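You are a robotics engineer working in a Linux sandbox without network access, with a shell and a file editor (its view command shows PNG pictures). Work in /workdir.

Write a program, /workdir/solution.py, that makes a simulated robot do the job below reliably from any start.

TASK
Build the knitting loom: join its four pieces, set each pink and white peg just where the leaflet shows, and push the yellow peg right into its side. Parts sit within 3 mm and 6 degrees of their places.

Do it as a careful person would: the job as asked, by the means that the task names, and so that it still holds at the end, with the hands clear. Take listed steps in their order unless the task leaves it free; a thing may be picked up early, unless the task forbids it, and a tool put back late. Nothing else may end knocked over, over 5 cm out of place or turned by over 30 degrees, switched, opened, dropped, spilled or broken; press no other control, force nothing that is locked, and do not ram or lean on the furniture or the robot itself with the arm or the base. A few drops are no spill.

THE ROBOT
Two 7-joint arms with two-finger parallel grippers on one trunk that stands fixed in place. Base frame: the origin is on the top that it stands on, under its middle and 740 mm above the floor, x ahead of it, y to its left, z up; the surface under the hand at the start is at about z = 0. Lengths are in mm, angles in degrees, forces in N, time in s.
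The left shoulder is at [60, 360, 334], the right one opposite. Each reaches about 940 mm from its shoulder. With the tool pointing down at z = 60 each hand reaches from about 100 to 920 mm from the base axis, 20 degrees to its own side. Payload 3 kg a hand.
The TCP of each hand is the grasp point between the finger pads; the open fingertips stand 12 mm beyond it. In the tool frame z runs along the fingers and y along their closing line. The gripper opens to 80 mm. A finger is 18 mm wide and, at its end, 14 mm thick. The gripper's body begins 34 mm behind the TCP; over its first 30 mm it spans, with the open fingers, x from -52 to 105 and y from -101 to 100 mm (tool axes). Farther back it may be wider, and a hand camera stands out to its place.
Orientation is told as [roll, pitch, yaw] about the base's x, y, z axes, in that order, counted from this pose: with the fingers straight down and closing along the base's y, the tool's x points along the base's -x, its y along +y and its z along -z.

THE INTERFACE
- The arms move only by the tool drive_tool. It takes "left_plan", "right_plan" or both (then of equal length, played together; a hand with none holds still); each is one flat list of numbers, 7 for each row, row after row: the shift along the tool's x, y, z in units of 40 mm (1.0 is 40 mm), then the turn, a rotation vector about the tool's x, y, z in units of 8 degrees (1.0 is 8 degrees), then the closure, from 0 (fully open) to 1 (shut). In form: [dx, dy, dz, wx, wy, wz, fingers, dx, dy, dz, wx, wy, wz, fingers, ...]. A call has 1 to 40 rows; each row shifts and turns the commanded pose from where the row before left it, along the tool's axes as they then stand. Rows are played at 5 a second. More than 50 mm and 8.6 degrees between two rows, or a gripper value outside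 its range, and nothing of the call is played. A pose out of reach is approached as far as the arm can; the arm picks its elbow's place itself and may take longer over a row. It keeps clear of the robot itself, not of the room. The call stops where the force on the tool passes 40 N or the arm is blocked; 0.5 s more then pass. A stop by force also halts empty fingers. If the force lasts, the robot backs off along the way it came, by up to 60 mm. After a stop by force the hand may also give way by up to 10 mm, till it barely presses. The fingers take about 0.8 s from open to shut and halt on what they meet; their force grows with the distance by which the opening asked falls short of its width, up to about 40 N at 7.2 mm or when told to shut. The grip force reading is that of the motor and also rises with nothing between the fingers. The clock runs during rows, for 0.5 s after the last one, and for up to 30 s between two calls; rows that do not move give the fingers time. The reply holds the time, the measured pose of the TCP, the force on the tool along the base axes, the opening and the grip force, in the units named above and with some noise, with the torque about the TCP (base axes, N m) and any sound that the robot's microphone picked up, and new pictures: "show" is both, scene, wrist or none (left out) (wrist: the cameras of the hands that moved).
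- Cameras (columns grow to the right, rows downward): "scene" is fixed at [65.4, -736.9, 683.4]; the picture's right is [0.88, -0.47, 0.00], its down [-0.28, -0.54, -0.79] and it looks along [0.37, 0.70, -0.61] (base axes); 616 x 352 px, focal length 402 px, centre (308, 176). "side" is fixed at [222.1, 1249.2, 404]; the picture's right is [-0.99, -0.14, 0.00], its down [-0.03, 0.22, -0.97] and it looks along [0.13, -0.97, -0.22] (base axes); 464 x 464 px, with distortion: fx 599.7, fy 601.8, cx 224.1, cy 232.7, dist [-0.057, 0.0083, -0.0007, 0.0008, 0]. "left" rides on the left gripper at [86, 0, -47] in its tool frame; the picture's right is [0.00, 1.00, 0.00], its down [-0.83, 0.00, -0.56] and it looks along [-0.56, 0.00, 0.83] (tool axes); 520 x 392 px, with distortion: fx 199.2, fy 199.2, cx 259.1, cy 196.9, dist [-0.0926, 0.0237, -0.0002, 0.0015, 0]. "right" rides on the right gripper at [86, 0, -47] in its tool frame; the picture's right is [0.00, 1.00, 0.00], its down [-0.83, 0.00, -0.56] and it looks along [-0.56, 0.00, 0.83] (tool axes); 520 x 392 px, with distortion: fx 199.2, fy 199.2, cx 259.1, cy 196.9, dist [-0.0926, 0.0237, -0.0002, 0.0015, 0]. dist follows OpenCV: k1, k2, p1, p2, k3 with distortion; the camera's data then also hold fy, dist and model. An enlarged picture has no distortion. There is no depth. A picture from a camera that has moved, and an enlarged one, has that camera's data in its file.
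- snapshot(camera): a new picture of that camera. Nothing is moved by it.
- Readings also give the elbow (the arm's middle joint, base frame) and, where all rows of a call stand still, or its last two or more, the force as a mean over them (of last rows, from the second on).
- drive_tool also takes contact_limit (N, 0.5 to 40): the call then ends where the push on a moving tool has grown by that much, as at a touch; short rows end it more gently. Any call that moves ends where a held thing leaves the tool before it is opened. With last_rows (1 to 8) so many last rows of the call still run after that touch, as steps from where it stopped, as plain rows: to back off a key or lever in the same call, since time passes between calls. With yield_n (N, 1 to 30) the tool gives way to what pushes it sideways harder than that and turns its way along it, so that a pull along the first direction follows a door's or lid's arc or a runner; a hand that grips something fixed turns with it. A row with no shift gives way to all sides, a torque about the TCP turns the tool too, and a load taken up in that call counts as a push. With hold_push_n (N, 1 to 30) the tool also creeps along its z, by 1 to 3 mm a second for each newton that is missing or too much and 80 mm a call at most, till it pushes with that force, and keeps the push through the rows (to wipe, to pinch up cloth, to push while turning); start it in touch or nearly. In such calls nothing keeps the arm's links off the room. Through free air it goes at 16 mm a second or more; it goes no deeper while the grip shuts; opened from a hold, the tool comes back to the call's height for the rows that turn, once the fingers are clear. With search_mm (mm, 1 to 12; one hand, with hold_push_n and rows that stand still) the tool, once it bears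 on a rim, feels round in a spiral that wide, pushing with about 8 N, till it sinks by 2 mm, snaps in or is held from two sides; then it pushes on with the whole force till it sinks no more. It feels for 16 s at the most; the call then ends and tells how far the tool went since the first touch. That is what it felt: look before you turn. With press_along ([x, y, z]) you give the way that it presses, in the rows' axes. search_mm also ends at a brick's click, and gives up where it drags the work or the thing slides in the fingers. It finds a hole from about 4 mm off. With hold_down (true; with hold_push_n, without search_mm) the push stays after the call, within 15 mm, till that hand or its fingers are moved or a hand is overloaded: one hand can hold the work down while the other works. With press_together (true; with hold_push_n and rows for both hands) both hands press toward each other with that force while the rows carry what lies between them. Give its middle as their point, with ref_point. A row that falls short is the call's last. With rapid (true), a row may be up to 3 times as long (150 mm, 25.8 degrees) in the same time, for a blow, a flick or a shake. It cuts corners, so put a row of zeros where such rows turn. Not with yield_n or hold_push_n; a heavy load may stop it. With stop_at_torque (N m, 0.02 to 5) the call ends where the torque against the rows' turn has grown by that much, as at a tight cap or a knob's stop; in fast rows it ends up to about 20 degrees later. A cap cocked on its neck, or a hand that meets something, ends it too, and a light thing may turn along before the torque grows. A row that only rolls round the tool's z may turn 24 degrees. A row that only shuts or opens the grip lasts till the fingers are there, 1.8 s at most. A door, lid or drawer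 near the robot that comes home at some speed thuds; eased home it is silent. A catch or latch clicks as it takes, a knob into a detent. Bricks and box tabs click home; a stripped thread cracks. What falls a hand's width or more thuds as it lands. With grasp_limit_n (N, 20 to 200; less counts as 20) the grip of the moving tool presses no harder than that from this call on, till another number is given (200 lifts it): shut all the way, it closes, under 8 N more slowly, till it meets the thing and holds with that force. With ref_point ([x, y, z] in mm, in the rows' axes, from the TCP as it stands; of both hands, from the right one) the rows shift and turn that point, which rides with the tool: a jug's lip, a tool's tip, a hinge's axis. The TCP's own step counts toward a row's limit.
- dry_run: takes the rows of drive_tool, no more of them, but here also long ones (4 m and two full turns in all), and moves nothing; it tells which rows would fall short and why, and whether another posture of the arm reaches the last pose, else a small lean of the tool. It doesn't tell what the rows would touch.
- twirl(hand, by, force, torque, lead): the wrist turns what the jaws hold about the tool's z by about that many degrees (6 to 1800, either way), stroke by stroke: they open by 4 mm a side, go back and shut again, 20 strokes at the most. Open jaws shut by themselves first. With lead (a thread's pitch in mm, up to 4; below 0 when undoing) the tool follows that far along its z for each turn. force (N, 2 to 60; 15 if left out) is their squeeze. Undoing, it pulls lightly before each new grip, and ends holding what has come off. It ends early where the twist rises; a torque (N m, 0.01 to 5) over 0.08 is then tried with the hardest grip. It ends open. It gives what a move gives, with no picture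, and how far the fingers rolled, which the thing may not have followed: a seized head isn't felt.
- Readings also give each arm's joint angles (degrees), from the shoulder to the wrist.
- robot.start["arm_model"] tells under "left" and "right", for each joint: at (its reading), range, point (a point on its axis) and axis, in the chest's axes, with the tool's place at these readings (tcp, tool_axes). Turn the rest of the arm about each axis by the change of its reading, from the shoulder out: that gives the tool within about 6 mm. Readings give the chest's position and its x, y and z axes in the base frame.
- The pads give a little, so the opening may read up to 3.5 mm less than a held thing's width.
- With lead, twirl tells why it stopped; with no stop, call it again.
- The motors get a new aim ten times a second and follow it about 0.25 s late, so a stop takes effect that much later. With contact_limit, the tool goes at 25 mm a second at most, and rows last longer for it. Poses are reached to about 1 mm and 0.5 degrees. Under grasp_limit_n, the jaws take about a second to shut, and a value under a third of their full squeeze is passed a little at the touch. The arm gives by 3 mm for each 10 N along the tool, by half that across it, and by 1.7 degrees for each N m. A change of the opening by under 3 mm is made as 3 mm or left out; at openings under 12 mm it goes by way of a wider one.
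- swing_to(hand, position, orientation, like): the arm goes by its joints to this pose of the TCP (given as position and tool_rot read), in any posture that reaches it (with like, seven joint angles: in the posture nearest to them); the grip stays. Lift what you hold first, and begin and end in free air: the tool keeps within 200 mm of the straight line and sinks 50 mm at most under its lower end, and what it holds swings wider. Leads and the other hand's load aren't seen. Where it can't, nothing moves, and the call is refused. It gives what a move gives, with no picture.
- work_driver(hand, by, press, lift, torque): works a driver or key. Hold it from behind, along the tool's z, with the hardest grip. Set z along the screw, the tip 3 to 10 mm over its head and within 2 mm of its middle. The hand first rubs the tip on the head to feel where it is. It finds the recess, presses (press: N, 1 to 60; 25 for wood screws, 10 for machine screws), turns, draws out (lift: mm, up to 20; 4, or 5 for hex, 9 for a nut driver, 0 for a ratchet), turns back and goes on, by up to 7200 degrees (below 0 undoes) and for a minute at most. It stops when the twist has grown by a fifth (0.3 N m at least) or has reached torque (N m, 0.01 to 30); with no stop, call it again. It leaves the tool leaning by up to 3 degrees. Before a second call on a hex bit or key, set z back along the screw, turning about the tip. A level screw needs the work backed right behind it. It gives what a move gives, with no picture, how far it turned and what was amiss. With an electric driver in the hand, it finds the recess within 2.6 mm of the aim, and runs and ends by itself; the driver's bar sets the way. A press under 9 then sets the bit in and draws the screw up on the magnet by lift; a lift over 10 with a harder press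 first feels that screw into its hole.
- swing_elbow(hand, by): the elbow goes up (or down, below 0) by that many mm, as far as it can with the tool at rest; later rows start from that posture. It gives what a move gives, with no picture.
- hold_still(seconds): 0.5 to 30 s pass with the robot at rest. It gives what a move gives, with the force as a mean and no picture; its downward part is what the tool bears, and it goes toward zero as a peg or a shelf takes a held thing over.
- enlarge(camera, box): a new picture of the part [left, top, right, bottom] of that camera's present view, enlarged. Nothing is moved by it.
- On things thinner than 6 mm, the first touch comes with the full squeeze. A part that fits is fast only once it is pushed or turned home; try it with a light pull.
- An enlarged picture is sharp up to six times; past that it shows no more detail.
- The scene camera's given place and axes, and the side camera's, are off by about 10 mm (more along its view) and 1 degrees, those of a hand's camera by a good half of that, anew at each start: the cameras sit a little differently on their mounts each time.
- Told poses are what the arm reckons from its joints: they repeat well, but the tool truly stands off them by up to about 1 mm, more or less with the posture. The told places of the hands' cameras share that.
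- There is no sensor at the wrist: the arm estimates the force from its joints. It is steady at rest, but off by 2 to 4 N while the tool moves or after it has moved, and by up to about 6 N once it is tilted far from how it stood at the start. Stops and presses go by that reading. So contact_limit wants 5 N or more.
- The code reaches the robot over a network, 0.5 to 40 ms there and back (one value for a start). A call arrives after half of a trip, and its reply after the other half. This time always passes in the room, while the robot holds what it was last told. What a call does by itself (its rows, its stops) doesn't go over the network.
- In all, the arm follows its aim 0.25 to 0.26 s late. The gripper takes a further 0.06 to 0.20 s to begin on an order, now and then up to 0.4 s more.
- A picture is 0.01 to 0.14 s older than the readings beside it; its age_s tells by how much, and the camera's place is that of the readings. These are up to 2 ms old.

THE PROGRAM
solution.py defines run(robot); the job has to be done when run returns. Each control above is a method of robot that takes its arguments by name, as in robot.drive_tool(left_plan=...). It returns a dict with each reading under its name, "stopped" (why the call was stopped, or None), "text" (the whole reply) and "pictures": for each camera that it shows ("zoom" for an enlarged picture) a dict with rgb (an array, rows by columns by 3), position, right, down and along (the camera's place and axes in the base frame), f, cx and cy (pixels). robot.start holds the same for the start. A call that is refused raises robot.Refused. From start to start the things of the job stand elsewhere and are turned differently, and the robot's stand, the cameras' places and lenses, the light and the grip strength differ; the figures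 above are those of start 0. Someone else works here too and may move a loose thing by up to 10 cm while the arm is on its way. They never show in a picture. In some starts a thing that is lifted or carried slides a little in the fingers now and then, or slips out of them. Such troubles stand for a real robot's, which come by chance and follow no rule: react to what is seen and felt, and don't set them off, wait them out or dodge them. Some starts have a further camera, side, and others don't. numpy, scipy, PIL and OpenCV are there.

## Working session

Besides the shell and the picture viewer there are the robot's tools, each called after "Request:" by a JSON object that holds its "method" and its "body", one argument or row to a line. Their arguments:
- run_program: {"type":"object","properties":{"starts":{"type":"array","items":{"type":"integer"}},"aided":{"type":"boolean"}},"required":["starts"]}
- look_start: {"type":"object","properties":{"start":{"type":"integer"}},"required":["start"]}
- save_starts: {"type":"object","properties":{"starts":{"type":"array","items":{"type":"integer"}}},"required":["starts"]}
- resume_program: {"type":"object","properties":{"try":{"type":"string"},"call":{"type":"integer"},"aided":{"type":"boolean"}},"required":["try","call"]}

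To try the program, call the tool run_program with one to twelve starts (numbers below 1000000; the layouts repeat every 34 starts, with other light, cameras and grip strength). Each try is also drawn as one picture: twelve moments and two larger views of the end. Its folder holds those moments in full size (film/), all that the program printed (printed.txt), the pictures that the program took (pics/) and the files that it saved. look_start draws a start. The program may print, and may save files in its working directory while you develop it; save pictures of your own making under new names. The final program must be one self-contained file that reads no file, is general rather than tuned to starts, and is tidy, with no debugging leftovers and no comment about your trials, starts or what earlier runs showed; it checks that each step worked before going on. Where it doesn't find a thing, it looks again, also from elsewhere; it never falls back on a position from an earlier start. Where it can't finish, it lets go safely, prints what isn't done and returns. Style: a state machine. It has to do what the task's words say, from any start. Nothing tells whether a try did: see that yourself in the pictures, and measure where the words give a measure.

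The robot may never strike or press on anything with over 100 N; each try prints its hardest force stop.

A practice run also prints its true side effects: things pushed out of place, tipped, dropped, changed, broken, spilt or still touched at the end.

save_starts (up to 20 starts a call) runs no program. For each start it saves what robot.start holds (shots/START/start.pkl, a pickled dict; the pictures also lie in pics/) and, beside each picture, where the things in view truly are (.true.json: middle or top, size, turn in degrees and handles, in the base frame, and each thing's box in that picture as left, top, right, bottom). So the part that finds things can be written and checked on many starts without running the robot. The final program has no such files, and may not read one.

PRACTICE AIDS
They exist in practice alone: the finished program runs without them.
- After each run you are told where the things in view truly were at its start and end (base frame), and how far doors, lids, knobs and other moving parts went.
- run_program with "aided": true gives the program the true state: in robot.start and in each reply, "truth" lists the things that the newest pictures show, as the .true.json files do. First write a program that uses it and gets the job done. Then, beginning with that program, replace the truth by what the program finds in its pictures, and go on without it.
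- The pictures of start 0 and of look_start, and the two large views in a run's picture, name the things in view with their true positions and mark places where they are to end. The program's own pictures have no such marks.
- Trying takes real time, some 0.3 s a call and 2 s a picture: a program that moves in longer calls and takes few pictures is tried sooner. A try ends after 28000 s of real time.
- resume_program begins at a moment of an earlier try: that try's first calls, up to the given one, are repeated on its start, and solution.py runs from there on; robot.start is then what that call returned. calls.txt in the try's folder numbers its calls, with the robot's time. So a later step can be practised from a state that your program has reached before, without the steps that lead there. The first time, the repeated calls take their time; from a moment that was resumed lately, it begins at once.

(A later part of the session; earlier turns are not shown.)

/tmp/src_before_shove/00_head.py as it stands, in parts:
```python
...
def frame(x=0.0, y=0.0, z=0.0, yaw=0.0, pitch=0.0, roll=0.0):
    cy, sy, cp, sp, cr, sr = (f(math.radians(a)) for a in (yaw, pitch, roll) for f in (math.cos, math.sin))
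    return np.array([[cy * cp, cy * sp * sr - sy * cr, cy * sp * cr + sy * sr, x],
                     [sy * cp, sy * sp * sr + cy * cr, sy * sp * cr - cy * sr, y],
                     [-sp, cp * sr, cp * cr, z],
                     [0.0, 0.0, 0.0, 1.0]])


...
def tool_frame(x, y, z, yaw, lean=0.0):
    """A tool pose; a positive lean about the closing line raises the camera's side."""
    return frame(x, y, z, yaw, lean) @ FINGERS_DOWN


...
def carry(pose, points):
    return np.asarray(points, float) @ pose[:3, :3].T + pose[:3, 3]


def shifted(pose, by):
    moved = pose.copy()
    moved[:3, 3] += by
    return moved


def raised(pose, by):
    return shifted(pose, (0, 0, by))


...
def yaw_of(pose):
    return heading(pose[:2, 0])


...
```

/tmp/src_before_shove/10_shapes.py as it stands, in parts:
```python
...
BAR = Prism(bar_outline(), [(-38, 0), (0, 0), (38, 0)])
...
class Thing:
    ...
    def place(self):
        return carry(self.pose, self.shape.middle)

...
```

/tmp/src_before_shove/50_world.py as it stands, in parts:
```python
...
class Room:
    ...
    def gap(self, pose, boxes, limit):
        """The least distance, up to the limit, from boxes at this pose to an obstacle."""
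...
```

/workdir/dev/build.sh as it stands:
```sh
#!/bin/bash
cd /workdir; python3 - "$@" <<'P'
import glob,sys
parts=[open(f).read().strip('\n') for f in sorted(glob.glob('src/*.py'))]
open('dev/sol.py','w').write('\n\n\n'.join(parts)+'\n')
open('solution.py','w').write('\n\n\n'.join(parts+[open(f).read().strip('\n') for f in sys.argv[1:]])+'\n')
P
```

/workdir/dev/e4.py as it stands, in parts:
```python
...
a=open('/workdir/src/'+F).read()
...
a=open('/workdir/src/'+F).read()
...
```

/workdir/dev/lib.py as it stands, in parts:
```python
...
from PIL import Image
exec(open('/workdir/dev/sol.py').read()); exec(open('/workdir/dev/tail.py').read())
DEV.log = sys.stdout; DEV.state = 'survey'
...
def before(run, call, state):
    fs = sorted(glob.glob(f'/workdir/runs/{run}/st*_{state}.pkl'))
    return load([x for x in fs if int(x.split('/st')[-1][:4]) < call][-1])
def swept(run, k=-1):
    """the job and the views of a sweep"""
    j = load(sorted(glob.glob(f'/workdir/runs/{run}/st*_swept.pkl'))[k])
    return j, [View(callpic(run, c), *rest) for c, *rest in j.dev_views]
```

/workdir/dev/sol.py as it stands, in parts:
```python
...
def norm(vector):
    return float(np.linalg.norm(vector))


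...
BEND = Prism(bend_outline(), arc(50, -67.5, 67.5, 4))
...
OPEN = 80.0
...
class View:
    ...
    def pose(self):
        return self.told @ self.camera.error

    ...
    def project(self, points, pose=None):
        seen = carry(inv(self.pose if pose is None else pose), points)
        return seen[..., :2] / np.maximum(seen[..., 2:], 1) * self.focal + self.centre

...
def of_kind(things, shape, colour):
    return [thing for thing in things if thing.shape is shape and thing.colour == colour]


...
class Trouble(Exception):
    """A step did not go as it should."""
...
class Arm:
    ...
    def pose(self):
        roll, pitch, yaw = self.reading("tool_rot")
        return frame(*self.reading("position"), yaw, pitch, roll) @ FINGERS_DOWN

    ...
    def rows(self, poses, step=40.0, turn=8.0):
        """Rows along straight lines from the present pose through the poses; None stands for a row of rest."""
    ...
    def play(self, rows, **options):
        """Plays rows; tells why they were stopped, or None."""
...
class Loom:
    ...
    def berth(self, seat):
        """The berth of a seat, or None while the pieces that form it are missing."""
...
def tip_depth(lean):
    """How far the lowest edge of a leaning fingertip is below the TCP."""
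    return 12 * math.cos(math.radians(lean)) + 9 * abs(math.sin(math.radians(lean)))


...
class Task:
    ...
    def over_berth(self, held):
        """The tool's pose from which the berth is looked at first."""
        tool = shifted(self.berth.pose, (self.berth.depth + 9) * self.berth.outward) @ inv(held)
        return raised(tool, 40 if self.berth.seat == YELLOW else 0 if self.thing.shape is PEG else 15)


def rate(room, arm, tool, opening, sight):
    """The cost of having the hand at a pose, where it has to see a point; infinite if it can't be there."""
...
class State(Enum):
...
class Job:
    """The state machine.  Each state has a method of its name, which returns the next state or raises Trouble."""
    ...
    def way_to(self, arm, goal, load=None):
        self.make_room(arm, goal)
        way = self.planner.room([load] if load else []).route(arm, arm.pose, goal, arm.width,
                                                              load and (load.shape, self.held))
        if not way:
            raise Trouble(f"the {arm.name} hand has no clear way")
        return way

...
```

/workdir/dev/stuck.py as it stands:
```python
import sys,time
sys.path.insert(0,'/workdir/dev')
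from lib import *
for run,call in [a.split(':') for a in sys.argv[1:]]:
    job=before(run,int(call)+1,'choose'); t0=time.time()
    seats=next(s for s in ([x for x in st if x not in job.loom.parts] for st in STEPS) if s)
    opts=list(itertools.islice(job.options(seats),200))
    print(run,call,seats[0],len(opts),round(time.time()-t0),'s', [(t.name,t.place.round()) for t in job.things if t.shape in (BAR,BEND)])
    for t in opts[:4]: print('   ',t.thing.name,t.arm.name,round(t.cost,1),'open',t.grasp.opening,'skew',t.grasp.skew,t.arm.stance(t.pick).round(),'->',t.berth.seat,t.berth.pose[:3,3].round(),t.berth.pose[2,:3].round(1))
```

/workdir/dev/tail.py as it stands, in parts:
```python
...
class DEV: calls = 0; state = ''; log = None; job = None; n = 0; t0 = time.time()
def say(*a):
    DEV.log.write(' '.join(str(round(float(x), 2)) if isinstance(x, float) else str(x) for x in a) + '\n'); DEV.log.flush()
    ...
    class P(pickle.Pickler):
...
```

```bash
cd /workdir && cat > /tmp/q.py <<'E'
import sys,time
sys.path.insert(0,'/workdir/dev')
from lib import *
for run,call in (('065_start17',168),('065_start9',191)):
    job=before(run,call+1,'choose'); P=job.planner; bar=of_kind(job.things,BAR,'purple')[0]
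    room, rest = P.room(), P.room([bar])
    leeway = rest.gap(bar.pose, [BAR.box], 10) - 2; print(run,'leeway',leeway)
    for turn, length in itertools.product((0, 180, 90, 270), (50, 90, 130)):
        course = frame(*bar.place[:2], 0, yaw_of(bar.pose) + turn)
        way, behind = course[:3, 0], 25 - carry(inv(course), bar.bounds)[:, 0].min()
        free = all(rest.gap(shifted(bar.pose, run * way), [BAR.box], 10) >= leeway for run in range(15, length, 20))
        holds = P.holds(replace(bar, pose=shifted(bar.pose, (length - 15) * way)), rest)
        ok=[0,0,0,0]; bestgap=[-99]*3
        for arm, yaw, lean in itertools.product(P.arms, range(0, 360, 30), (0, 15, -15, -28, 30, 45)):
            b=course @ tool_frame(-behind, 0, 2.5 + tip_depth(lean), yaw, lean); al=True
            for k,r in enumerate((0,length/2,length)):
                t=shifted(b,r*way); g=rate(rest if r else room, arm, t, 0, raised(bar.pose,22)[:3,3])<math.inf; ok[k]+=g; al&=g
            ok[3]+=al
        print(' ',turn,length,way.round(1),free,len(holds),ok)
E
python3 /tmp/q.py; grep -n "BODY_BOXES\|WRIST_BOX\|FOREARM_BOX" src/10_shapes.py src/00_head.py src/20_vision.py | head; sed -n '1,24p' src/50_world.py
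```

```text
065_start17 leeway -0.28214647335366294
  0 50 [ 0.7  0.7 -0. ] True 1 [0, 0, 0, 0]
  0 90 [ 0.7  0.7 -0. ] True 6 [0, 0, 0, 0]
  0 130 [ 0.7  0.7 -0. ] True 21 [0, 0, 0, 0]
  180 50 [-0.7 -0.7 -0. ] True 0 [np.int64(1), 0, 0, np.int64(0)]
  180 90 [-0.7 -0.7 -0. ] True 0 [np.int64(1), 0, 0, np.int64(0)]
  180 130 [-0.7 -0.7 -0. ] True 0 [np.int64(1), 0, 0, np.int64(0)]
  90 50 [-0.7  0.7 -0. ] False 0 [np.int64(3), 0, 0, np.int64(0)]
  90 90 [-0.7  0.7 -0. ] False 0 [np.int64(3), 0, 0, np.int64(0)]
  90 130 [-0.7  0.7 -0. ] False 0 [np.int64(3), 0, 0, np.int64(0)]
  270 50 [ 0.7 -0.7 -0. ] True 0 [0, 0, 0, 0]
  270 90 [ 0.7 -0.7 -0. ] False 9 [0, 0, np.int64(2), np.int64(0)]
  270 130 [ 0.7 -0.7 -0. ] False 20 [0, np.int64(2), 0, np.int64(0)]
065_start9 leeway -3.1549826194583233
  0 50 [-0.7  0.7 -0. ] True 2 [0, 0, 0, 0]
  0 90 [-0.7  0.7 -0. ] True 11 [0, 0, np.int64(1), np.int64(0)]
  0 130 [-0.7  0.7 -0. ] True 13 [0, 0, np.int64(4), np.int64(0)]
  180 50 [ 0.7 -0.7 -0. ] True 0 [np.int64(1), np.int64(5), np.int64(4), np.int64(1)]
  180 90 [ 0.7 -0.7 -0. ] False 0 [np.int64(1), np.int64(3), np.int64(2), np.int64(1)]
  180 130 [ 0.7 -0.7 -0. ] False 0 [np.int64(1), np.int64(5), 0, np.int64(0)]
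  90 50 [-0.7 -0.7 -0. ] False 0 [np.int64(7), np.int64(3), 0, np.int64(0)]
  90 90 [-0.7 -0.7 -0. ] False 0 [np.int64(7), 0, 0, np.int64(0)]
  90 130 [-0.7 -0.7 -0. ] False 0 [np.int64(7), 0, 0, np.int64(0)]
  270 50 [ 0.7  0.7 -0. ] True 4 [0, 0, np.int64(4), np.int64(0)]
  270 90 [ 0.7  0.7 -0. ] True 6 [0, np.int64(2), np.int64(15), np.int64(0)]
  270 130 [ 0.7  0.7 -0. ] True 47 [0, np.int64(8), np.int64(42), np.int64(0)]
src/20_vision.py:5:BODY_BOXES = [((-18, 18), (-101, 101), (-48, -34)),
src/20_vision.py:24:    return finger_boxes(width) + BODY_BOXES
src/20_vision.py:109:        boxes = np.array(finger_boxes(self.width) + BODY_BOXES[:2], float) + [-1.2, 1.2]
# ---------------------------------------------------------------- keeping clear

WRIST_BOX = ((-55, 55), (-55, 55), (-300, -150))
FOREARM_BOX = ((-50, 50), (-55, 130), (-50, 50))
TRUNK_BALLS = np.array([[0, 0, z, 52] for z in (0, 25, 50)] + [[45, y, 95, 30] for y in (-12, 12)]
                       + [[30 - z / 5, 0, z, 45] for z in range(100, 701, 30)], float)
COLUMN_BALLS = np.array([[-85, 0, 0, 108], [60, 0, 334, 98]] + [[0, 0, z, 98] for z in range(0, 361, 30)], float)
FLOOR = np.mgrid[60:640:15, -930:660:15].reshape(2, -1).T.astype(float)


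def lowest_points(pose, boxes):
    boxes = np.asarray(boxes, float)
    return carry(pose, boxes.mean(2))[:, 2] - np.ptp(boxes, axis=2) @ np.abs(pose[2, :3]) / 2


class Room:
    """The obstacles at one moment, and the questions that a plan asks about them."""
    CELL = 4.0
    CORNER = np.array([-200.0, -1200.0])

    def __init__(self, clutter, things, arms):
        self.wall, self.table = clutter.wall, clutter.outline
        self.large = np.vstack([TRUNK_BALLS] + [COLUMN_BALLS + [*arm.base, 0] for arm in arms])
        self.small = np.vstack([clutter.balls] + [thing.balls() for thing in things])
```

```bash
cd /workdir && cat > dev/chaos2.py <<'E'
# dev only: lets go of things on their way, to exercise the recovery
import random
CHAOS = {'at': {1: 1, 2: 1, 3: 2}, 'stop': 4, 'from': 0.6}
_carry0, _choose0 = Job.carry, Job.choose
def _chaos(self):
    task, arm = self.task, self.task.arm
    if not hasattr(self, 'rng'): self.rng = random.Random(int(sum(t.place.sum() for t in self.things))); self.dropped = Counter()
    n = len(self.loom.parts)
    if task.berth.seat and self.dropped[n] < CHAOS['at'].get(n, 0):
        self.dropped[n] += 1
        way = self.way_to(arm, task.over_berth(self.held), task.thing); rows = arm.rows(way[:-1])
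        k = self.rng.randrange(int(CHAOS['from'] * (len(rows) - 2)), len(rows) - 1)
        for row in rows[k:]: row[6] = 1 - task.grasp.opening / OPEN
        say('  CHAOS drop', task.thing.name, k, len(rows)); arm.closure = rows[-1][6]; arm.play(rows[:k + 3]); self.held = None
        say('  CHAOS at', arm.pose[:3, 3])
        raise Trouble('chaos')
    return _carry0(self)
def _choose(self):
    say('  tumbled', [(t.name, t.place.round(), t.pose[2, :3].round(2)) for t in self.things if t.shape in (BAR, BEND) and t.tumbled])
    return State.PARK if len(self.loom.parts) >= CHAOS['stop'] else _choose0(self)
Job.carry, Job.choose = _chaos, _choose
MOST_SETBACKS = 7
E
bash dev/build.sh dev/tail.py dev/chaos2.py
```

```text
(no output)
```

Request:
{"method": "run_program", "body": {
  "starts": [0,4,8,11,12,25]
}}

```text
start 0: the program ran to its end; ended at 759 s after 566 calls; force stops 0; side effects: none; picture: runs/066_start0/film.png
truly, at the start (base frame, mm): knitting loom bar middle [207.0, -142.0, 11.0], turned -75.0 degrees; knitting loom bar middle [363.0, 153.0, 11.0], turned -160.0 degrees; knitting loom bend middle [272.0, -12.0, 11.0], turned -94.0 degrees; knitting loom bend middle [427.0, -106.0, 11.0], turned -80.0 degrees; loom peg middle [308.0, 336.0, 26.0], turned -92.0 degrees; loom peg middle [364.0, 316.0, 36.0], turned -118.0 degrees; loom peg middle [439.0, 380.0, 6.0], turned 162.0 degrees; loom peg middle [402.0, 296.0, 36.0], turned -118.0 degrees; loom peg middle [462.0, 314.0, 36.0], turned -118.0 degrees; loom peg middle [410.0, 235.0, 6.0], turned 152.0 degrees; loom peg middle [530.0, 295.0, 26.0], turned 170.0 degrees; loom peg middle [228.0, -239.0, 26.0], turned 178.0 degrees; loom peg middle [250.0, -349.0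, 26.0], turned 96.0 degrees; loom peg middle [432.0, -291.0, 26.0], turned 61.0 degrees; loom peg middle [408.0, -355.0, 36.0], turned -111.0 degrees; loom peg middle [465.0, -330.0, 36.0], turned -111.0 degrees
truly, at the end (base frame, mm): knitting loom bar middle [304.0, 65.0, 11.0], turned -166.0 degrees; knitting loom bar middle [327.0, -32.0, 11.0], turned 14.0 degrees; knitting loom bend middle [228.0, -5.0, 11.0], turned -166.0 degrees; knitting loom bend middle [402.0, 38.0, 11.0], turned 14.0 degrees; loom peg middle [308.0, 336.0, 26.0], turned -92.0 degrees; loom peg middle [364.0, 316.0, 36.0], turned -118.0 degrees; loom peg middle [439.0, 380.0, 6.0], turned 162.0 degrees; loom peg middle [402.0, 296.0, 36.0], turned -118.0 degrees; loom peg middle [462.0, 314.0, 36.0], turned -118.0 degrees; loom peg middle [410.0, 235.0, 6.0], turned 152.0 degrees; loom peg middle [530.0, 295.0, 26.0], turned 170.0 degrees; loom peg middle [228.0, -239.0, 26.0], turned 178.0 degrees; loom peg middle [250.0, -349.0, 26.0], turned 96.0 degrees; loom peg middle [432.0, -291.0, 26.0], turned 61.0 degrees; loom peg middle [408.0, -355.0, 36.0], turned -111.0 degrees; loom peg middle [465.0, -330.0, 36.0], turned -111.0 degrees
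CARRY: chaos
CARRY: chaos
CARRY: chaos
CARRY: chaos
Not done: pink peg 1, white peg 1, pink peg 2, white peg 2, pink peg 3, white peg 3, pink peg 4, white peg 4, pink peg 5, white peg 5, pink peg 6, white peg 6, pink peg 7, white peg 7, yellow peg
tasks 14 setbacks 0 calls 566 clock 758.8 real 1072

start 4: the program ran to its end; ended at 532 s after 478 calls; force stops 0; side effects: none; picture: runs/066_start4/film.png
truly, at the start (base frame, mm): knitting loom bar middle [187.0, -614.0, 11.0], turned 130.0 degrees; knitting loom bar middle [365.0, -541.0, 11.0], turned -15.0 degrees; knitting loom bend middle [345.0, -335.0, 11.0], turned -142.0 degrees; knitting loom bend middle [354.0, -676.0, 11.0], turned 7.0 degrees; loom peg middle [114.0, -220.0, 26.0], turned 128.0 degrees; loom peg middle [288.0, -180.0, 36.0], turned -103.0 degrees; loom peg middle [341.0, -147.0, 36.0], turned -103.0 degrees; loom peg middle [330.0, -190.0, 36.0], turned -103.0 degrees; loom peg middle [383.0, -157.0, 36.0], turned -103.0 degrees; loom peg middle [373.0, -200.0, 36.0], turned -103.0 degrees; loom peg middle [426.0, -168.0, 36.0], turned -103.0 degrees; loom peg middle [283.0, -843.0, 36.0], turned -78.0 degrees; loom peg middle [159.0, -793.0, 26.0], turned -92.0 degrees; loom peg middle [326.0, -834.0, 36.0], turned -78.0 degrees; loom peg middle [336.0, -877.0, 36.0], turned -78.0 degrees; loom peg middle [369.0, -825.0, 36.0], turned -78.0 degrees
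truly, at the end (base frame, mm): knitting loom bar middle [371.0, 62.0, 11.0], turned -75.0 degrees; knitting loom bar middle [365.0, -541.0, 11.0], turned -15.0 degrees; knitting loom bend middle [442.0, -12.0, 11.0], turned -75.0 degrees; knitting loom bend middle [376.0, 128.0, 11.0], turned 54.0 degrees; loom peg middle [114.0, -220.0, 26.0], turned 128.0 degrees; loom peg middle [288.0, -180.0, 36.0], turned -103.0 degrees; loom peg middle [341.0, -147.0, 36.0], turned -103.0 degrees; loom peg middle [330.0, -190.0, 36.0], turned -103.0 degrees; loom peg middle [383.0, -157.0, 36.0], turned -103.0 degrees; loom peg middle [373.0, -200.0, 36.0], turned -103.0 degrees; loom peg middle [426.0, -168.0, 36.0], turned -103.0 degrees; loom peg middle [283.0, -843.0, 36.0], turned -78.0 degrees; loom peg middle [159.0, -793.0, 26.0], turned -92.0 degrees; loom peg middle [326.0, -834.0, 36.0], turned -78.0 degrees; loom peg middle [336.0, -877.0, 36.0], turned -78.0 degrees; loom peg middle [369.0, -825.0, 36.0], turned -78.0 degrees
CARRY: chaos
call 182 CHOOSE: found no way to set the left bend
call 233 CHOOSE: found no way to set the left bend
call 282 CHOOSE: found no way to set the left bend
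call 331 CHOOSE: found no way to set the left bend
call 380 CHOOSE: found no way to set the left bend
call 429 CHOOSE: found no way to set the left bend
call 478 CHOOSE: found no way to set the left bend
Not done: left bend, teal bar, pink peg 1, white peg 1, pink peg 2, white peg 2, pink peg 3, white peg 3, pink peg 4, white peg 4, pink peg 5, white peg 5, pink peg 6, white peg 6, pink peg 7, white peg 7, yellow peg
tasks 3 setbacks 7 calls 478 clock 532.5 real 874

start 8: the program ran to its end; ended at 917 s after 717 calls; force stops 0; side effects: none; picture: runs/066_start8/film.png
truly, at the start (base frame, mm): knitting loom bar middle [203.0, -288.0, 11.0], turned 81.0 degrees; knitting loom bar middle [360.0, -407.0, 11.0], turned -121.0 degrees; knitting loom bend middle [499.0, -89.0, 11.0], turned -28.0 degrees; knitting loom bend middle [123.0, -582.0, 11.0], turned 162.0 degrees; loom peg middle [172.0, -22.0, 26.0], turned 85.0 degrees; loom peg middle [159.0, -91.0, 36.0], turned -112.0 degrees; loom peg middle [217.0, -66.0, 36.0], turned -112.0 degrees; loom peg middle [200.0, -107.0, 36.0], turned -112.0 degrees; loom peg middle [257.0, -82.0, 36.0], turned -112.0 degrees; loom peg middle [330.0, -231.0, 26.0], turned 174.0 degrees; loom peg middle [298.0, -99.0, 36.0], turned -112.0 degrees; loom peg middle [258.0, -729.0, 36.0], turned -95.0 degrees; loom peg middle [161.0, -686.0, 26.0], turned 131.0 degrees; loom peg middle [342.0, -635.0, 26.0], turned -119.0 degrees; loom peg middle [298.0, -777.0, 36.0], turned -95.0 degrees; loom peg middle [346.0, -737.0, 36.0], turned -95.0 degrees
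truly, at the end (base frame, mm): knitting loom bar middle [373.0, 152.0, 11.0], turned -90.0 degrees; knitting loom bar middle [473.0, 153.0, 11.0], turned 90.0 degrees; knitting loom bend middle [423.0, 63.0, 11.0], turned -89.0 degrees; knitting loom bend middle [422.0, 243.0, 11.0], turned 91.0 degrees; loom peg middle [172.0, -22.0, 26.0], turned 85.0 degrees; loom peg middle [159.0, -91.0, 36.0], turned -112.0 degrees; loom peg middle [217.0, -66.0, 36.0], turned -112.0 degrees; loom peg middle [200.0, -107.0, 36.0], turned -112.0 degrees; loom peg middle [257.0, -82.0, 36.0], turned -111.0 degrees; loom peg middle [330.0, -231.0, 26.0], turned 174.0 degrees; loom peg middle [298.0, -99.0, 36.0], turned -113.0 degrees; loom peg middle [258.0, -729.0, 36.0], turned -95.0 degrees; loom peg middle [161.0, -686.0, 26.0], turned 131.0 degrees; loom peg middle [342.0, -635.0, 26.0], turned -119.0 degrees; loom peg middle [298.0, -777.0, 36.0], turned -95.0 degrees; loom peg middle [346.0, -737.0, 36.0], turned -95.0 degrees
call 108 FETCH: the teal bend is not where it was
CARRY: chaos
CARRY: chaos
call 383 CHECK: the teal bend is not where it was
CARRY: chaos
CARRY: chaos
Not done: pink peg 1, white peg 1, pink peg 2, white peg 2, pink peg 3, white peg 3, pink peg 4, white peg 4, pink peg 5, white peg 5, pink peg 6, white peg 6, pink peg 7, white peg 7, yellow peg
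tasks 16 setbacks 2 calls 717 clock 916.5 real 1191

start 11: the program ran to its end; ended at 866 s after 657 calls; force stops 0; side effects: none; picture: runs/066_start11/film.png
truly, at the start (base frame, mm): knitting loom bar middle [345.0, -493.0, 11.0], turned 168.0 degrees; knitting loom bar middle [424.0, -210.0, 11.0], turned 49.0 degrees; knitting loom bend middle [197.0, -258.0, 11.0], turned 151.0 degrees; knitting loom bend middle [353.0, -358.0, 11.0], turned 176.0 degrees; loom peg middle [267.0, -86.0, 26.0], turned -19.0 degrees; loom peg middle [326.0, -40.0, 36.0], turned -117.0 degrees; loom peg middle [385.0, -21.0, 36.0], turned -117.0 degrees; loom peg middle [366.0, -60.0, 36.0], turned -117.0 degrees; loom peg middle [425.0, -41.0, 36.0], turned -117.0 degrees; loom peg middle [383.0, -125.0, 6.0], turned 155.0 degrees; loom peg middle [464.0, -60.0, 36.0], turned -117.0 degrees; loom peg middle [126.0, -509.0, 26.0], turned -82.0 degrees; loom peg middle [132.0, -668.0, 26.0], turned 108.0 degrees; loom peg middle [313.0, -608.0, 36.0], turned -90.0 degrees; loom peg middle [361.0, -732.0, 26.0], turned -175.0 degrees; loom peg middle [357.0, -608.0, 36.0], turned -90.0 degrees
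truly, at the end (base frame, mm): knitting loom bar middle [377.0, 172.0, 11.0], turned -61.0 degrees; knitting loom bar middle [465.0, 220.0, 11.0], turned -61.0 degrees; knitting loom bend middle [378.0, 274.0, 11.0], turned 119.0 degrees; knitting loom bend middle [465.0, 118.0, 11.0], turned -61.0 degrees; loom peg middle [267.0, -86.0, 26.0], turned -19.0 degrees; loom peg middle [326.0, -40.0, 36.0], turned -117.0 degrees; loom peg middle [385.0, -21.0, 36.0], turned -117.0 degrees; loom peg middle [366.0, -60.0, 36.0], turned -117.0 degrees; loom peg middle [425.0, -41.0, 36.0], turned -117.0 degrees; loom peg middle [383.0, -125.0, 6.0], turned 155.0 degrees; loom peg middle [464.0, -60.0, 36.0], turned -117.0 degrees; loom peg middle [126.0, -509.0, 26.0], turned -82.0 degrees; loom peg middle [132.0, -668.0, 26.0], turned 108.0 degrees; loom peg middle [313.0, -608.0, 36.0], turned -90.0 degrees; loom peg middle [361.0, -732.0, 26.0], turned -175.0 degrees; loom peg middle [357.0, -608.0, 36.0], turned -90.0 degrees
CARRY: chaos
CARRY: chaos
CARRY: chaos
CARRY: chaos
call 477 FETCH: the teal bar is not where it was
Not done: pink peg 1, white peg 1, pink peg 2, white peg 2, pink peg 3, white peg 3, pink peg 4, white peg 4, pink peg 5, white peg 5, pink peg 6, white peg 6, pink peg 7, white peg 7, yellow peg
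tasks 17 setbacks 1 calls 657 clock 865.6 real 1239

start 12: the program ran to its end; ended at 662 s after 522 calls; force stops 0; side effects: none; picture: runs/066_start12/film.png
truly, at the start (base frame, mm): knitting loom bar middle [305.0, -325.0, 11.0], turned 8.0 degrees; knitting loom bar middle [287.0, -504.0, 11.0], turned 53.0 degrees; knitting loom bend middle [363.0, -241.0, 11.0], turned -97.0 degrees; knitting loom bend middle [111.0, -560.0, 11.0], turned 138.0 degrees; loom peg middle [221.0, -28.0, 26.0], turned -27.0 degrees; loom peg middle [156.0, -220.0, 26.0], turned 90.0 degrees; loom peg middle [243.0, 9.0, 26.0], turned -133.0 degrees; loom peg middle [313.0, -132.0, 36.0], turned -90.0 degrees; loom peg middle [316.0, -18.0, 26.0], turned -10.0 degrees; loom peg middle [369.0, -173.0, 26.0], turned 163.0 degrees; loom peg middle [401.0, -88.0, 36.0], turned -90.0 degrees; loom peg middle [280.0, -614.0, 26.0], turned 91.0 degrees; loom peg middle [149.0, -699.0, 26.0], turned -131.0 degrees; loom peg middle [313.0, -708.0, 36.0], turned -90.0 degrees; loom peg middle [271.0, -837.0, 26.0], turned 103.0 degrees; loom peg middle [357.0, -708.0, 36.0], turned -90.0 degrees
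truly, at the end (base frame, mm): knitting loom bar middle [373.0, 167.0, 11.0], turned -74.0 degrees; knitting loom bar middle [469.0, 193.0, 11.0], turned 106.0 degrees; knitting loom bend middle [445.0, 94.0, 11.0], turned -75.0 degrees; knitting loom bend middle [397.0, 267.0, 11.0], turned 105.0 degrees; loom peg middle [221.0, -28.0, 26.0], turned -27.0 degrees; loom peg middle [156.0, -220.0, 26.0], turned 90.0 degrees; loom peg middle [243.0, 9.0, 26.0], turned -133.0 degrees; loom peg middle [313.0, -132.0, 36.0], turned -90.0 degrees; loom peg middle [316.0, -18.0, 26.0], turned -10.0 degrees; loom peg middle [369.0, -173.0, 26.0], turned 163.0 degrees; loom peg middle [401.0, -88.0, 36.0], turned -90.0 degrees; loom peg middle [280.0, -614.0, 26.0], turned 91.0 degrees; loom peg middle [149.0, -699.0, 26.0], turned -131.0 degrees; loom peg middle [313.0, -708.0, 36.0], turned -90.0 degrees; loom peg middle [271.0, -837.0, 26.0], turned 103.0 degrees; loom peg middle [357.0, -708.0, 36.0], turned -90.0 degrees
CARRY: chaos
CARRY: chaos
CARRY: chaos
CARRY: chaos
Not done: pink peg 1, white peg 1, pink peg 2, white peg 2, pink peg 3, white peg 3, pink peg 4, white peg 4, pink peg 5, white peg 5, pink peg 6, white peg 6, pink peg 7, white peg 7, yellow peg
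tasks 12 setbacks 0 calls 522 clock 662.2 real 957

start 25: the program ran to its end; ended at 940 s after 726 calls; force stops 0; side effects: none; picture: runs/066_start25/film.png
truly, at the start (base frame, mm): knitting loom bar middle [304.0, -353.0, 11.0], turned -127.0 degrees; knitting loom bar middle [415.0, -310.0, 11.0], turned -65.0 degrees; knitting loom bend middle [334.0, -120.0, 11.0], turned -106.0 degrees; knitting loom bend middle [426.0, -745.0, 11.0], turned -72.0 degrees; loom peg middle [241.0, 89.0, 26.0], turned 153.0 degrees; loom peg middle [313.0, 12.0, 36.0], turned -90.0 degrees; loom peg middle [313.0, -32.0, 36.0], turned -90.0 degrees; loom peg middle [357.0, 12.0, 36.0], turned -90.0 degrees; loom peg middle [357.0, -32.0, 36.0], turned -90.0 degrees; loom peg middle [401.0, 12.0, 36.0], turned -90.0 degrees; loom peg middle [152.0, -593.0, 6.0], turned -76.0 degrees; loom peg middle [152.0, -719.0, 26.0], turned -125.0 degrees; loom peg middle [246.0, -586.0, 36.0], turned -79.0 degrees; loom peg middle [243.0, -682.0, 6.0], turned 5.0 degrees; loom peg middle [289.0, -578.0, 36.0], turned -79.0 degrees; loom peg middle [297.0, -621.0, 36.0], turned -79.0 degrees
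truly, at the end (base frame, mm): knitting loom bar middle [387.0, 173.0, 11.0], turned -43.0 degrees; knitting loom bar middle [456.0, 246.0, 11.0], turned 137.0 degrees; knitting loom bend middle [487.0, 148.0, 11.0], turned -44.0 degrees; knitting loom bend middle [357.0, 271.0, 11.0], turned 136.0 degrees; loom peg middle [241.0, 89.0, 26.0], turned 153.0 degrees; loom peg middle [313.0, 12.0, 36.0], turned -90.0 degrees; loom peg middle [313.0, -32.0, 36.0], turned -90.0 degrees; loom peg middle [357.0, 12.0, 36.0], turned -90.0 degrees; loom peg middle [357.0, -32.0, 36.0], turned -90.0 degrees; loom peg middle [401.0, 12.0, 36.0], turned -90.0 degrees; loom peg middle [152.0, -593.0, 6.0], turned -76.0 degrees; loom peg middle [152.0, -719.0, 26.0], turned -125.0 degrees; loom peg middle [246.0, -586.0, 36.0], turned -79.0 degrees; loom peg middle [243.0, -682.0, 6.0], turned 5.0 degrees; loom peg middle [289.0, -578.0, 36.0], turned -79.0 degrees; loom peg middle [297.0, -621.0, 36.0], turned -79.0 degrees
CARRY: chaos
CARRY: chaos
call 262 CHOOSE: no teal bend is to be seen
CARRY: chaos
CARRY: chaos
call 585 CARRY: the right hand did not arrive: stopped in row 4 (right hand): the held thing left the tool; the commanded pose is now the measured one
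Not done: pink peg 1, white peg 1, pink peg 2, white peg 2, pink peg 3, white peg 3, pink peg 4, white peg 4, pink peg 5, white peg 5, pink peg 6, white peg 6, pink peg 7, white peg 7, yellow peg
tasks 15 setbacks 2 calls 726 clock 939.9 real 1267
```

```bash
cd /workdir && for r in 066_start4 066_start25 066_start8; do echo "== $r"; grep "CHAOS d\|tumbled \[(\|  task\|TROUBLE\|found" runs/$r/log.txt | sed 's/array//g; s/pick.*//; s/wood_f.: 3, //; s/.pink.: 7, .white.: 7, .yellow.: 1//; s/MB.*//' | tr -s ' ' | cut -c1-110 | uniq | awk '!s[$0]++' | head -24; done; python3 dev/stuck.py 066_start4:182; cat > /tmp/q.py <<'E'
import sys
sys.path.insert(0,'/workdir/dev')
from lib import *
job=before('066_start4',183,'choose'); P=job.planner
print(job.loom.parts.keys(), [(t.name,t.pose[:3,3].round(),round(yaw_of(t.pose))) for t in job.things if t.shape in (BAR,BEND)])
b=[t for t in of_kind(job.things,BEND,'teal') if t not in job.loom.parts.values()]
for t in b: print(len(P.holds(t)))
j,vs=swept('066_start4',1)
v=min((v for v in vs), key=lambda v: norm(v.project(np.array([[380.,100,10]]))[0]-[260,196]))
cv2.imwrite('/tmp/a.png',v.rgb[...,::-1])
E
python3 /tmp/q.py
```

```text
== 066_start4
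 found {''teal_f': 3, 'purple_f': 1, } lying 0 seated 0 
 task purple bar [ 186. -615. 0.] -> purple bar [372. 62. 0.] right cost 1.3 
 task teal bend [ 321. -681. 0.] -> left bend [405. 130. 0.] right cost 0.53 
 CHAOS drop teal bend 31 33
 found {''teal_f': 3, 'purple_f': 1, } lying 0 seated 1 
 task teal bend [ 371. -316. 0.] -> right bend [435. 20. 0.] left cost 0.52 
 TROUBLE found no way to set the left bend
 found {''teal_f': 3, 'purple_f': 1, } lying 0 seated 2 
== 066_start25
 found {''teal_f': 3, 'purple_f': 1, } lying 2 seated 0 
 task purple bar [ 306. -354. 0.] -> purple bar [385. 175. 0.] left cost 0.35 
 task teal bend [ 414. -715. 0.] -> right bend [461. 168. 0.] right cost 0.43 
 CHAOS drop teal bend 35 38
 found {''purple_f': 1, 'teal_f': 3, } lying 2 seated 1 
 task teal bend [429. 131. 0.] -> spot [522. 0. 0.] left cost 6.93 
 task teal bend [343. -89. 0.] -> right bend [462. 169. 0.] left cost 1.15 
 task teal bend [523. 0. 0.] -> left bend [379. 249. 0.] right cost 1.45 
 CHAOS drop teal bend 14 23
 found {''teal_f': 2, 'purple_f': 1, } lying 2 seated 2 
 TROUBLE no teal bend is to be seen
 found {''purple_f': 1, 'teal_f': 2, } lying 2 seated 2 
 found {''teal_f': 3, 'purple_f': 1, } lying 2 seated 2 
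 tumbled [('teal bend', ([450., 204., 28.]), ([-0.61, -0.04, 0.79]))]
 task teal bend [450. 172. 40.] -> spot [557. 14. 0.] left cost 3.98 
 task teal bend [557. 13. 0.] -> left bend [380. 250. 0.] right cost 1.24 
 task teal bar [ 416. -310. 0.] -> teal bar [455. 243. 0.] left cost 1.08 
 CHAOS drop teal bar 16 23
 found {''teal_f': 3, 'purple_f': 1, } lying 2 seated 3 
 tumbled [('teal bar', ([511., 98., 27.]), ([ 0.25, -0.09, 0.96]))]
 task teal bar [509. 101. 17.] -> spot [570. 15. 0.] left cost 0.73 
 task teal bar [571. 16. 0.] -> teal bar [456. 244. 0.] left cost 0.02 
 CHAOS drop teal bar 10 13
 found {''purple_f': 1, 'teal_f': 3, } lying 2 seated 3 
== 066_start8
 found {''teal_f': 3, 'purple_f': 1, } lying 0 seated 0 
 task purple bar [ 204. -288. 0.] -> spot [225. 120. 0.] left cost 5.24 
 task purple bar [225. 119. 0.] -> purple bar [370. 150. 0.] right cost 1.01 
 task teal bend [470. -75. 0.] -> left bend [420. 208. 0.] left cost 0.47 
 TROUBLE the teal bend is not where it was
 found {''teal_f': 3, 'purple_f': 1, } lying 0 seated 1 
 task teal bend [492. 11. 0.] -> right bend [421. 93. 0.] right cost 0.53 
 CHAOS drop teal bend 7 13
 task teal bend [459. 59. 0.] -> spot [432. -90. 0.] right cost 0.77 
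 task teal bend [432. -90. 0.] -> right bend [420. 93. 0.] right cost 0.87 
 task teal bend [ 154. -593. 0.] -> spot [ 32. -794. 0.] right cost 4.09 
 task teal bend [ 32. -794. 0.] -> left bend [420. 209. 0.] right cost 0.56 
 CHAOS drop teal bend 41 45
 found {''teal_f': 3, 'purple_f': 1, } lying 0 seated 2 
 tumbled [('teal bend', ([418., 185., 25.]), ([-0.06, 0.25, 0.97]))]
 task teal bend [408. 153. 16.] -> spot [417. -90. 0.] left cost 1.14 
 task teal bend [427. -89. 0.] -> left bend [422. 208. 0.] left cost 0.73 
 task teal bar [ 360. -408. 0.] -> teal bar [471. 152. 0.] right cost 1.32 
 CHAOS drop teal bar 16 27
 found {''purple_f': 1, 'teal_f': 3, } lying 0 seated 3 
 tumbled [('teal bar', ([ 277., -103., 39.]), ([0.01, 1. , 0.02]))]
 task teal bar [ 288. -105. 39.] -> spot [456. -80. 67.] left cost 14.69 
 tumbled [('teal bar', ([451., -90., 66.]), ([ 1. , -0.01, -0. ]))]
 task teal bar [457. -81. 66.] -> spot [450. -90. 0.] right cost 4.91 
066_start4 182 left bend 0 0 s [('teal bar', array([ 364., -541.,   11.])), ('teal bend', array([442., -12.,  11.])), ('teal bend', array([376., 128.,  11.])), ('purple bar', array([370.,  62.,  11.]))]
dict_keys(['purple bar', 'right bend']) [('teal bar', array([ 364., -541.,    0.]), 165), ('teal bend', array([434.,  20.,   0.]), -75), ('teal bend', array([357., 102.,   0.]), 54), ('purple bar', array([370.,  62.,   0.]), -75)]
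0
```

View /tmp/a.png

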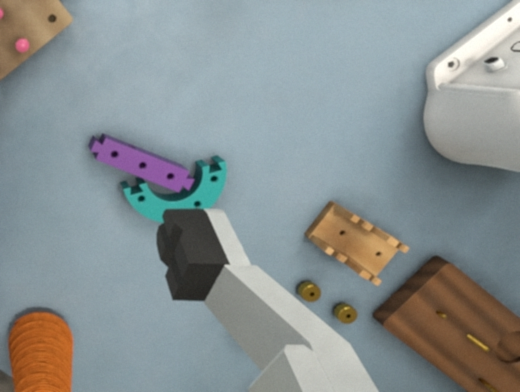

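```bash
cd /workdir && wc -l src/*.py && cat dev/build.sh
```

```text
   108 src/00_head.py
   281 src/10_shapes.py
   280 src/20_vision.py
   457 src/30_finding.py
   182 src/40_arms.py
    95 src/50_world.py
   149 src/55_loom.py
   364 src/60_planning.py
   638 src/70_job.py
  2554 total
#!/bin/bash
cd /workdir; python3 - "$@" <<'P'
import glob,sys
parts=[open(f).read().strip('\n') for f in sorted(glob.glob('src/*.py'))]
open('dev/sol.py','w').write('\n\n\n'.join(parts)+'\n')
open('solution.py','w').write('\n\n\n'.join(parts+[open(f).read().strip('\n') for f in sys.argv[1:]])+'\n')
P
```

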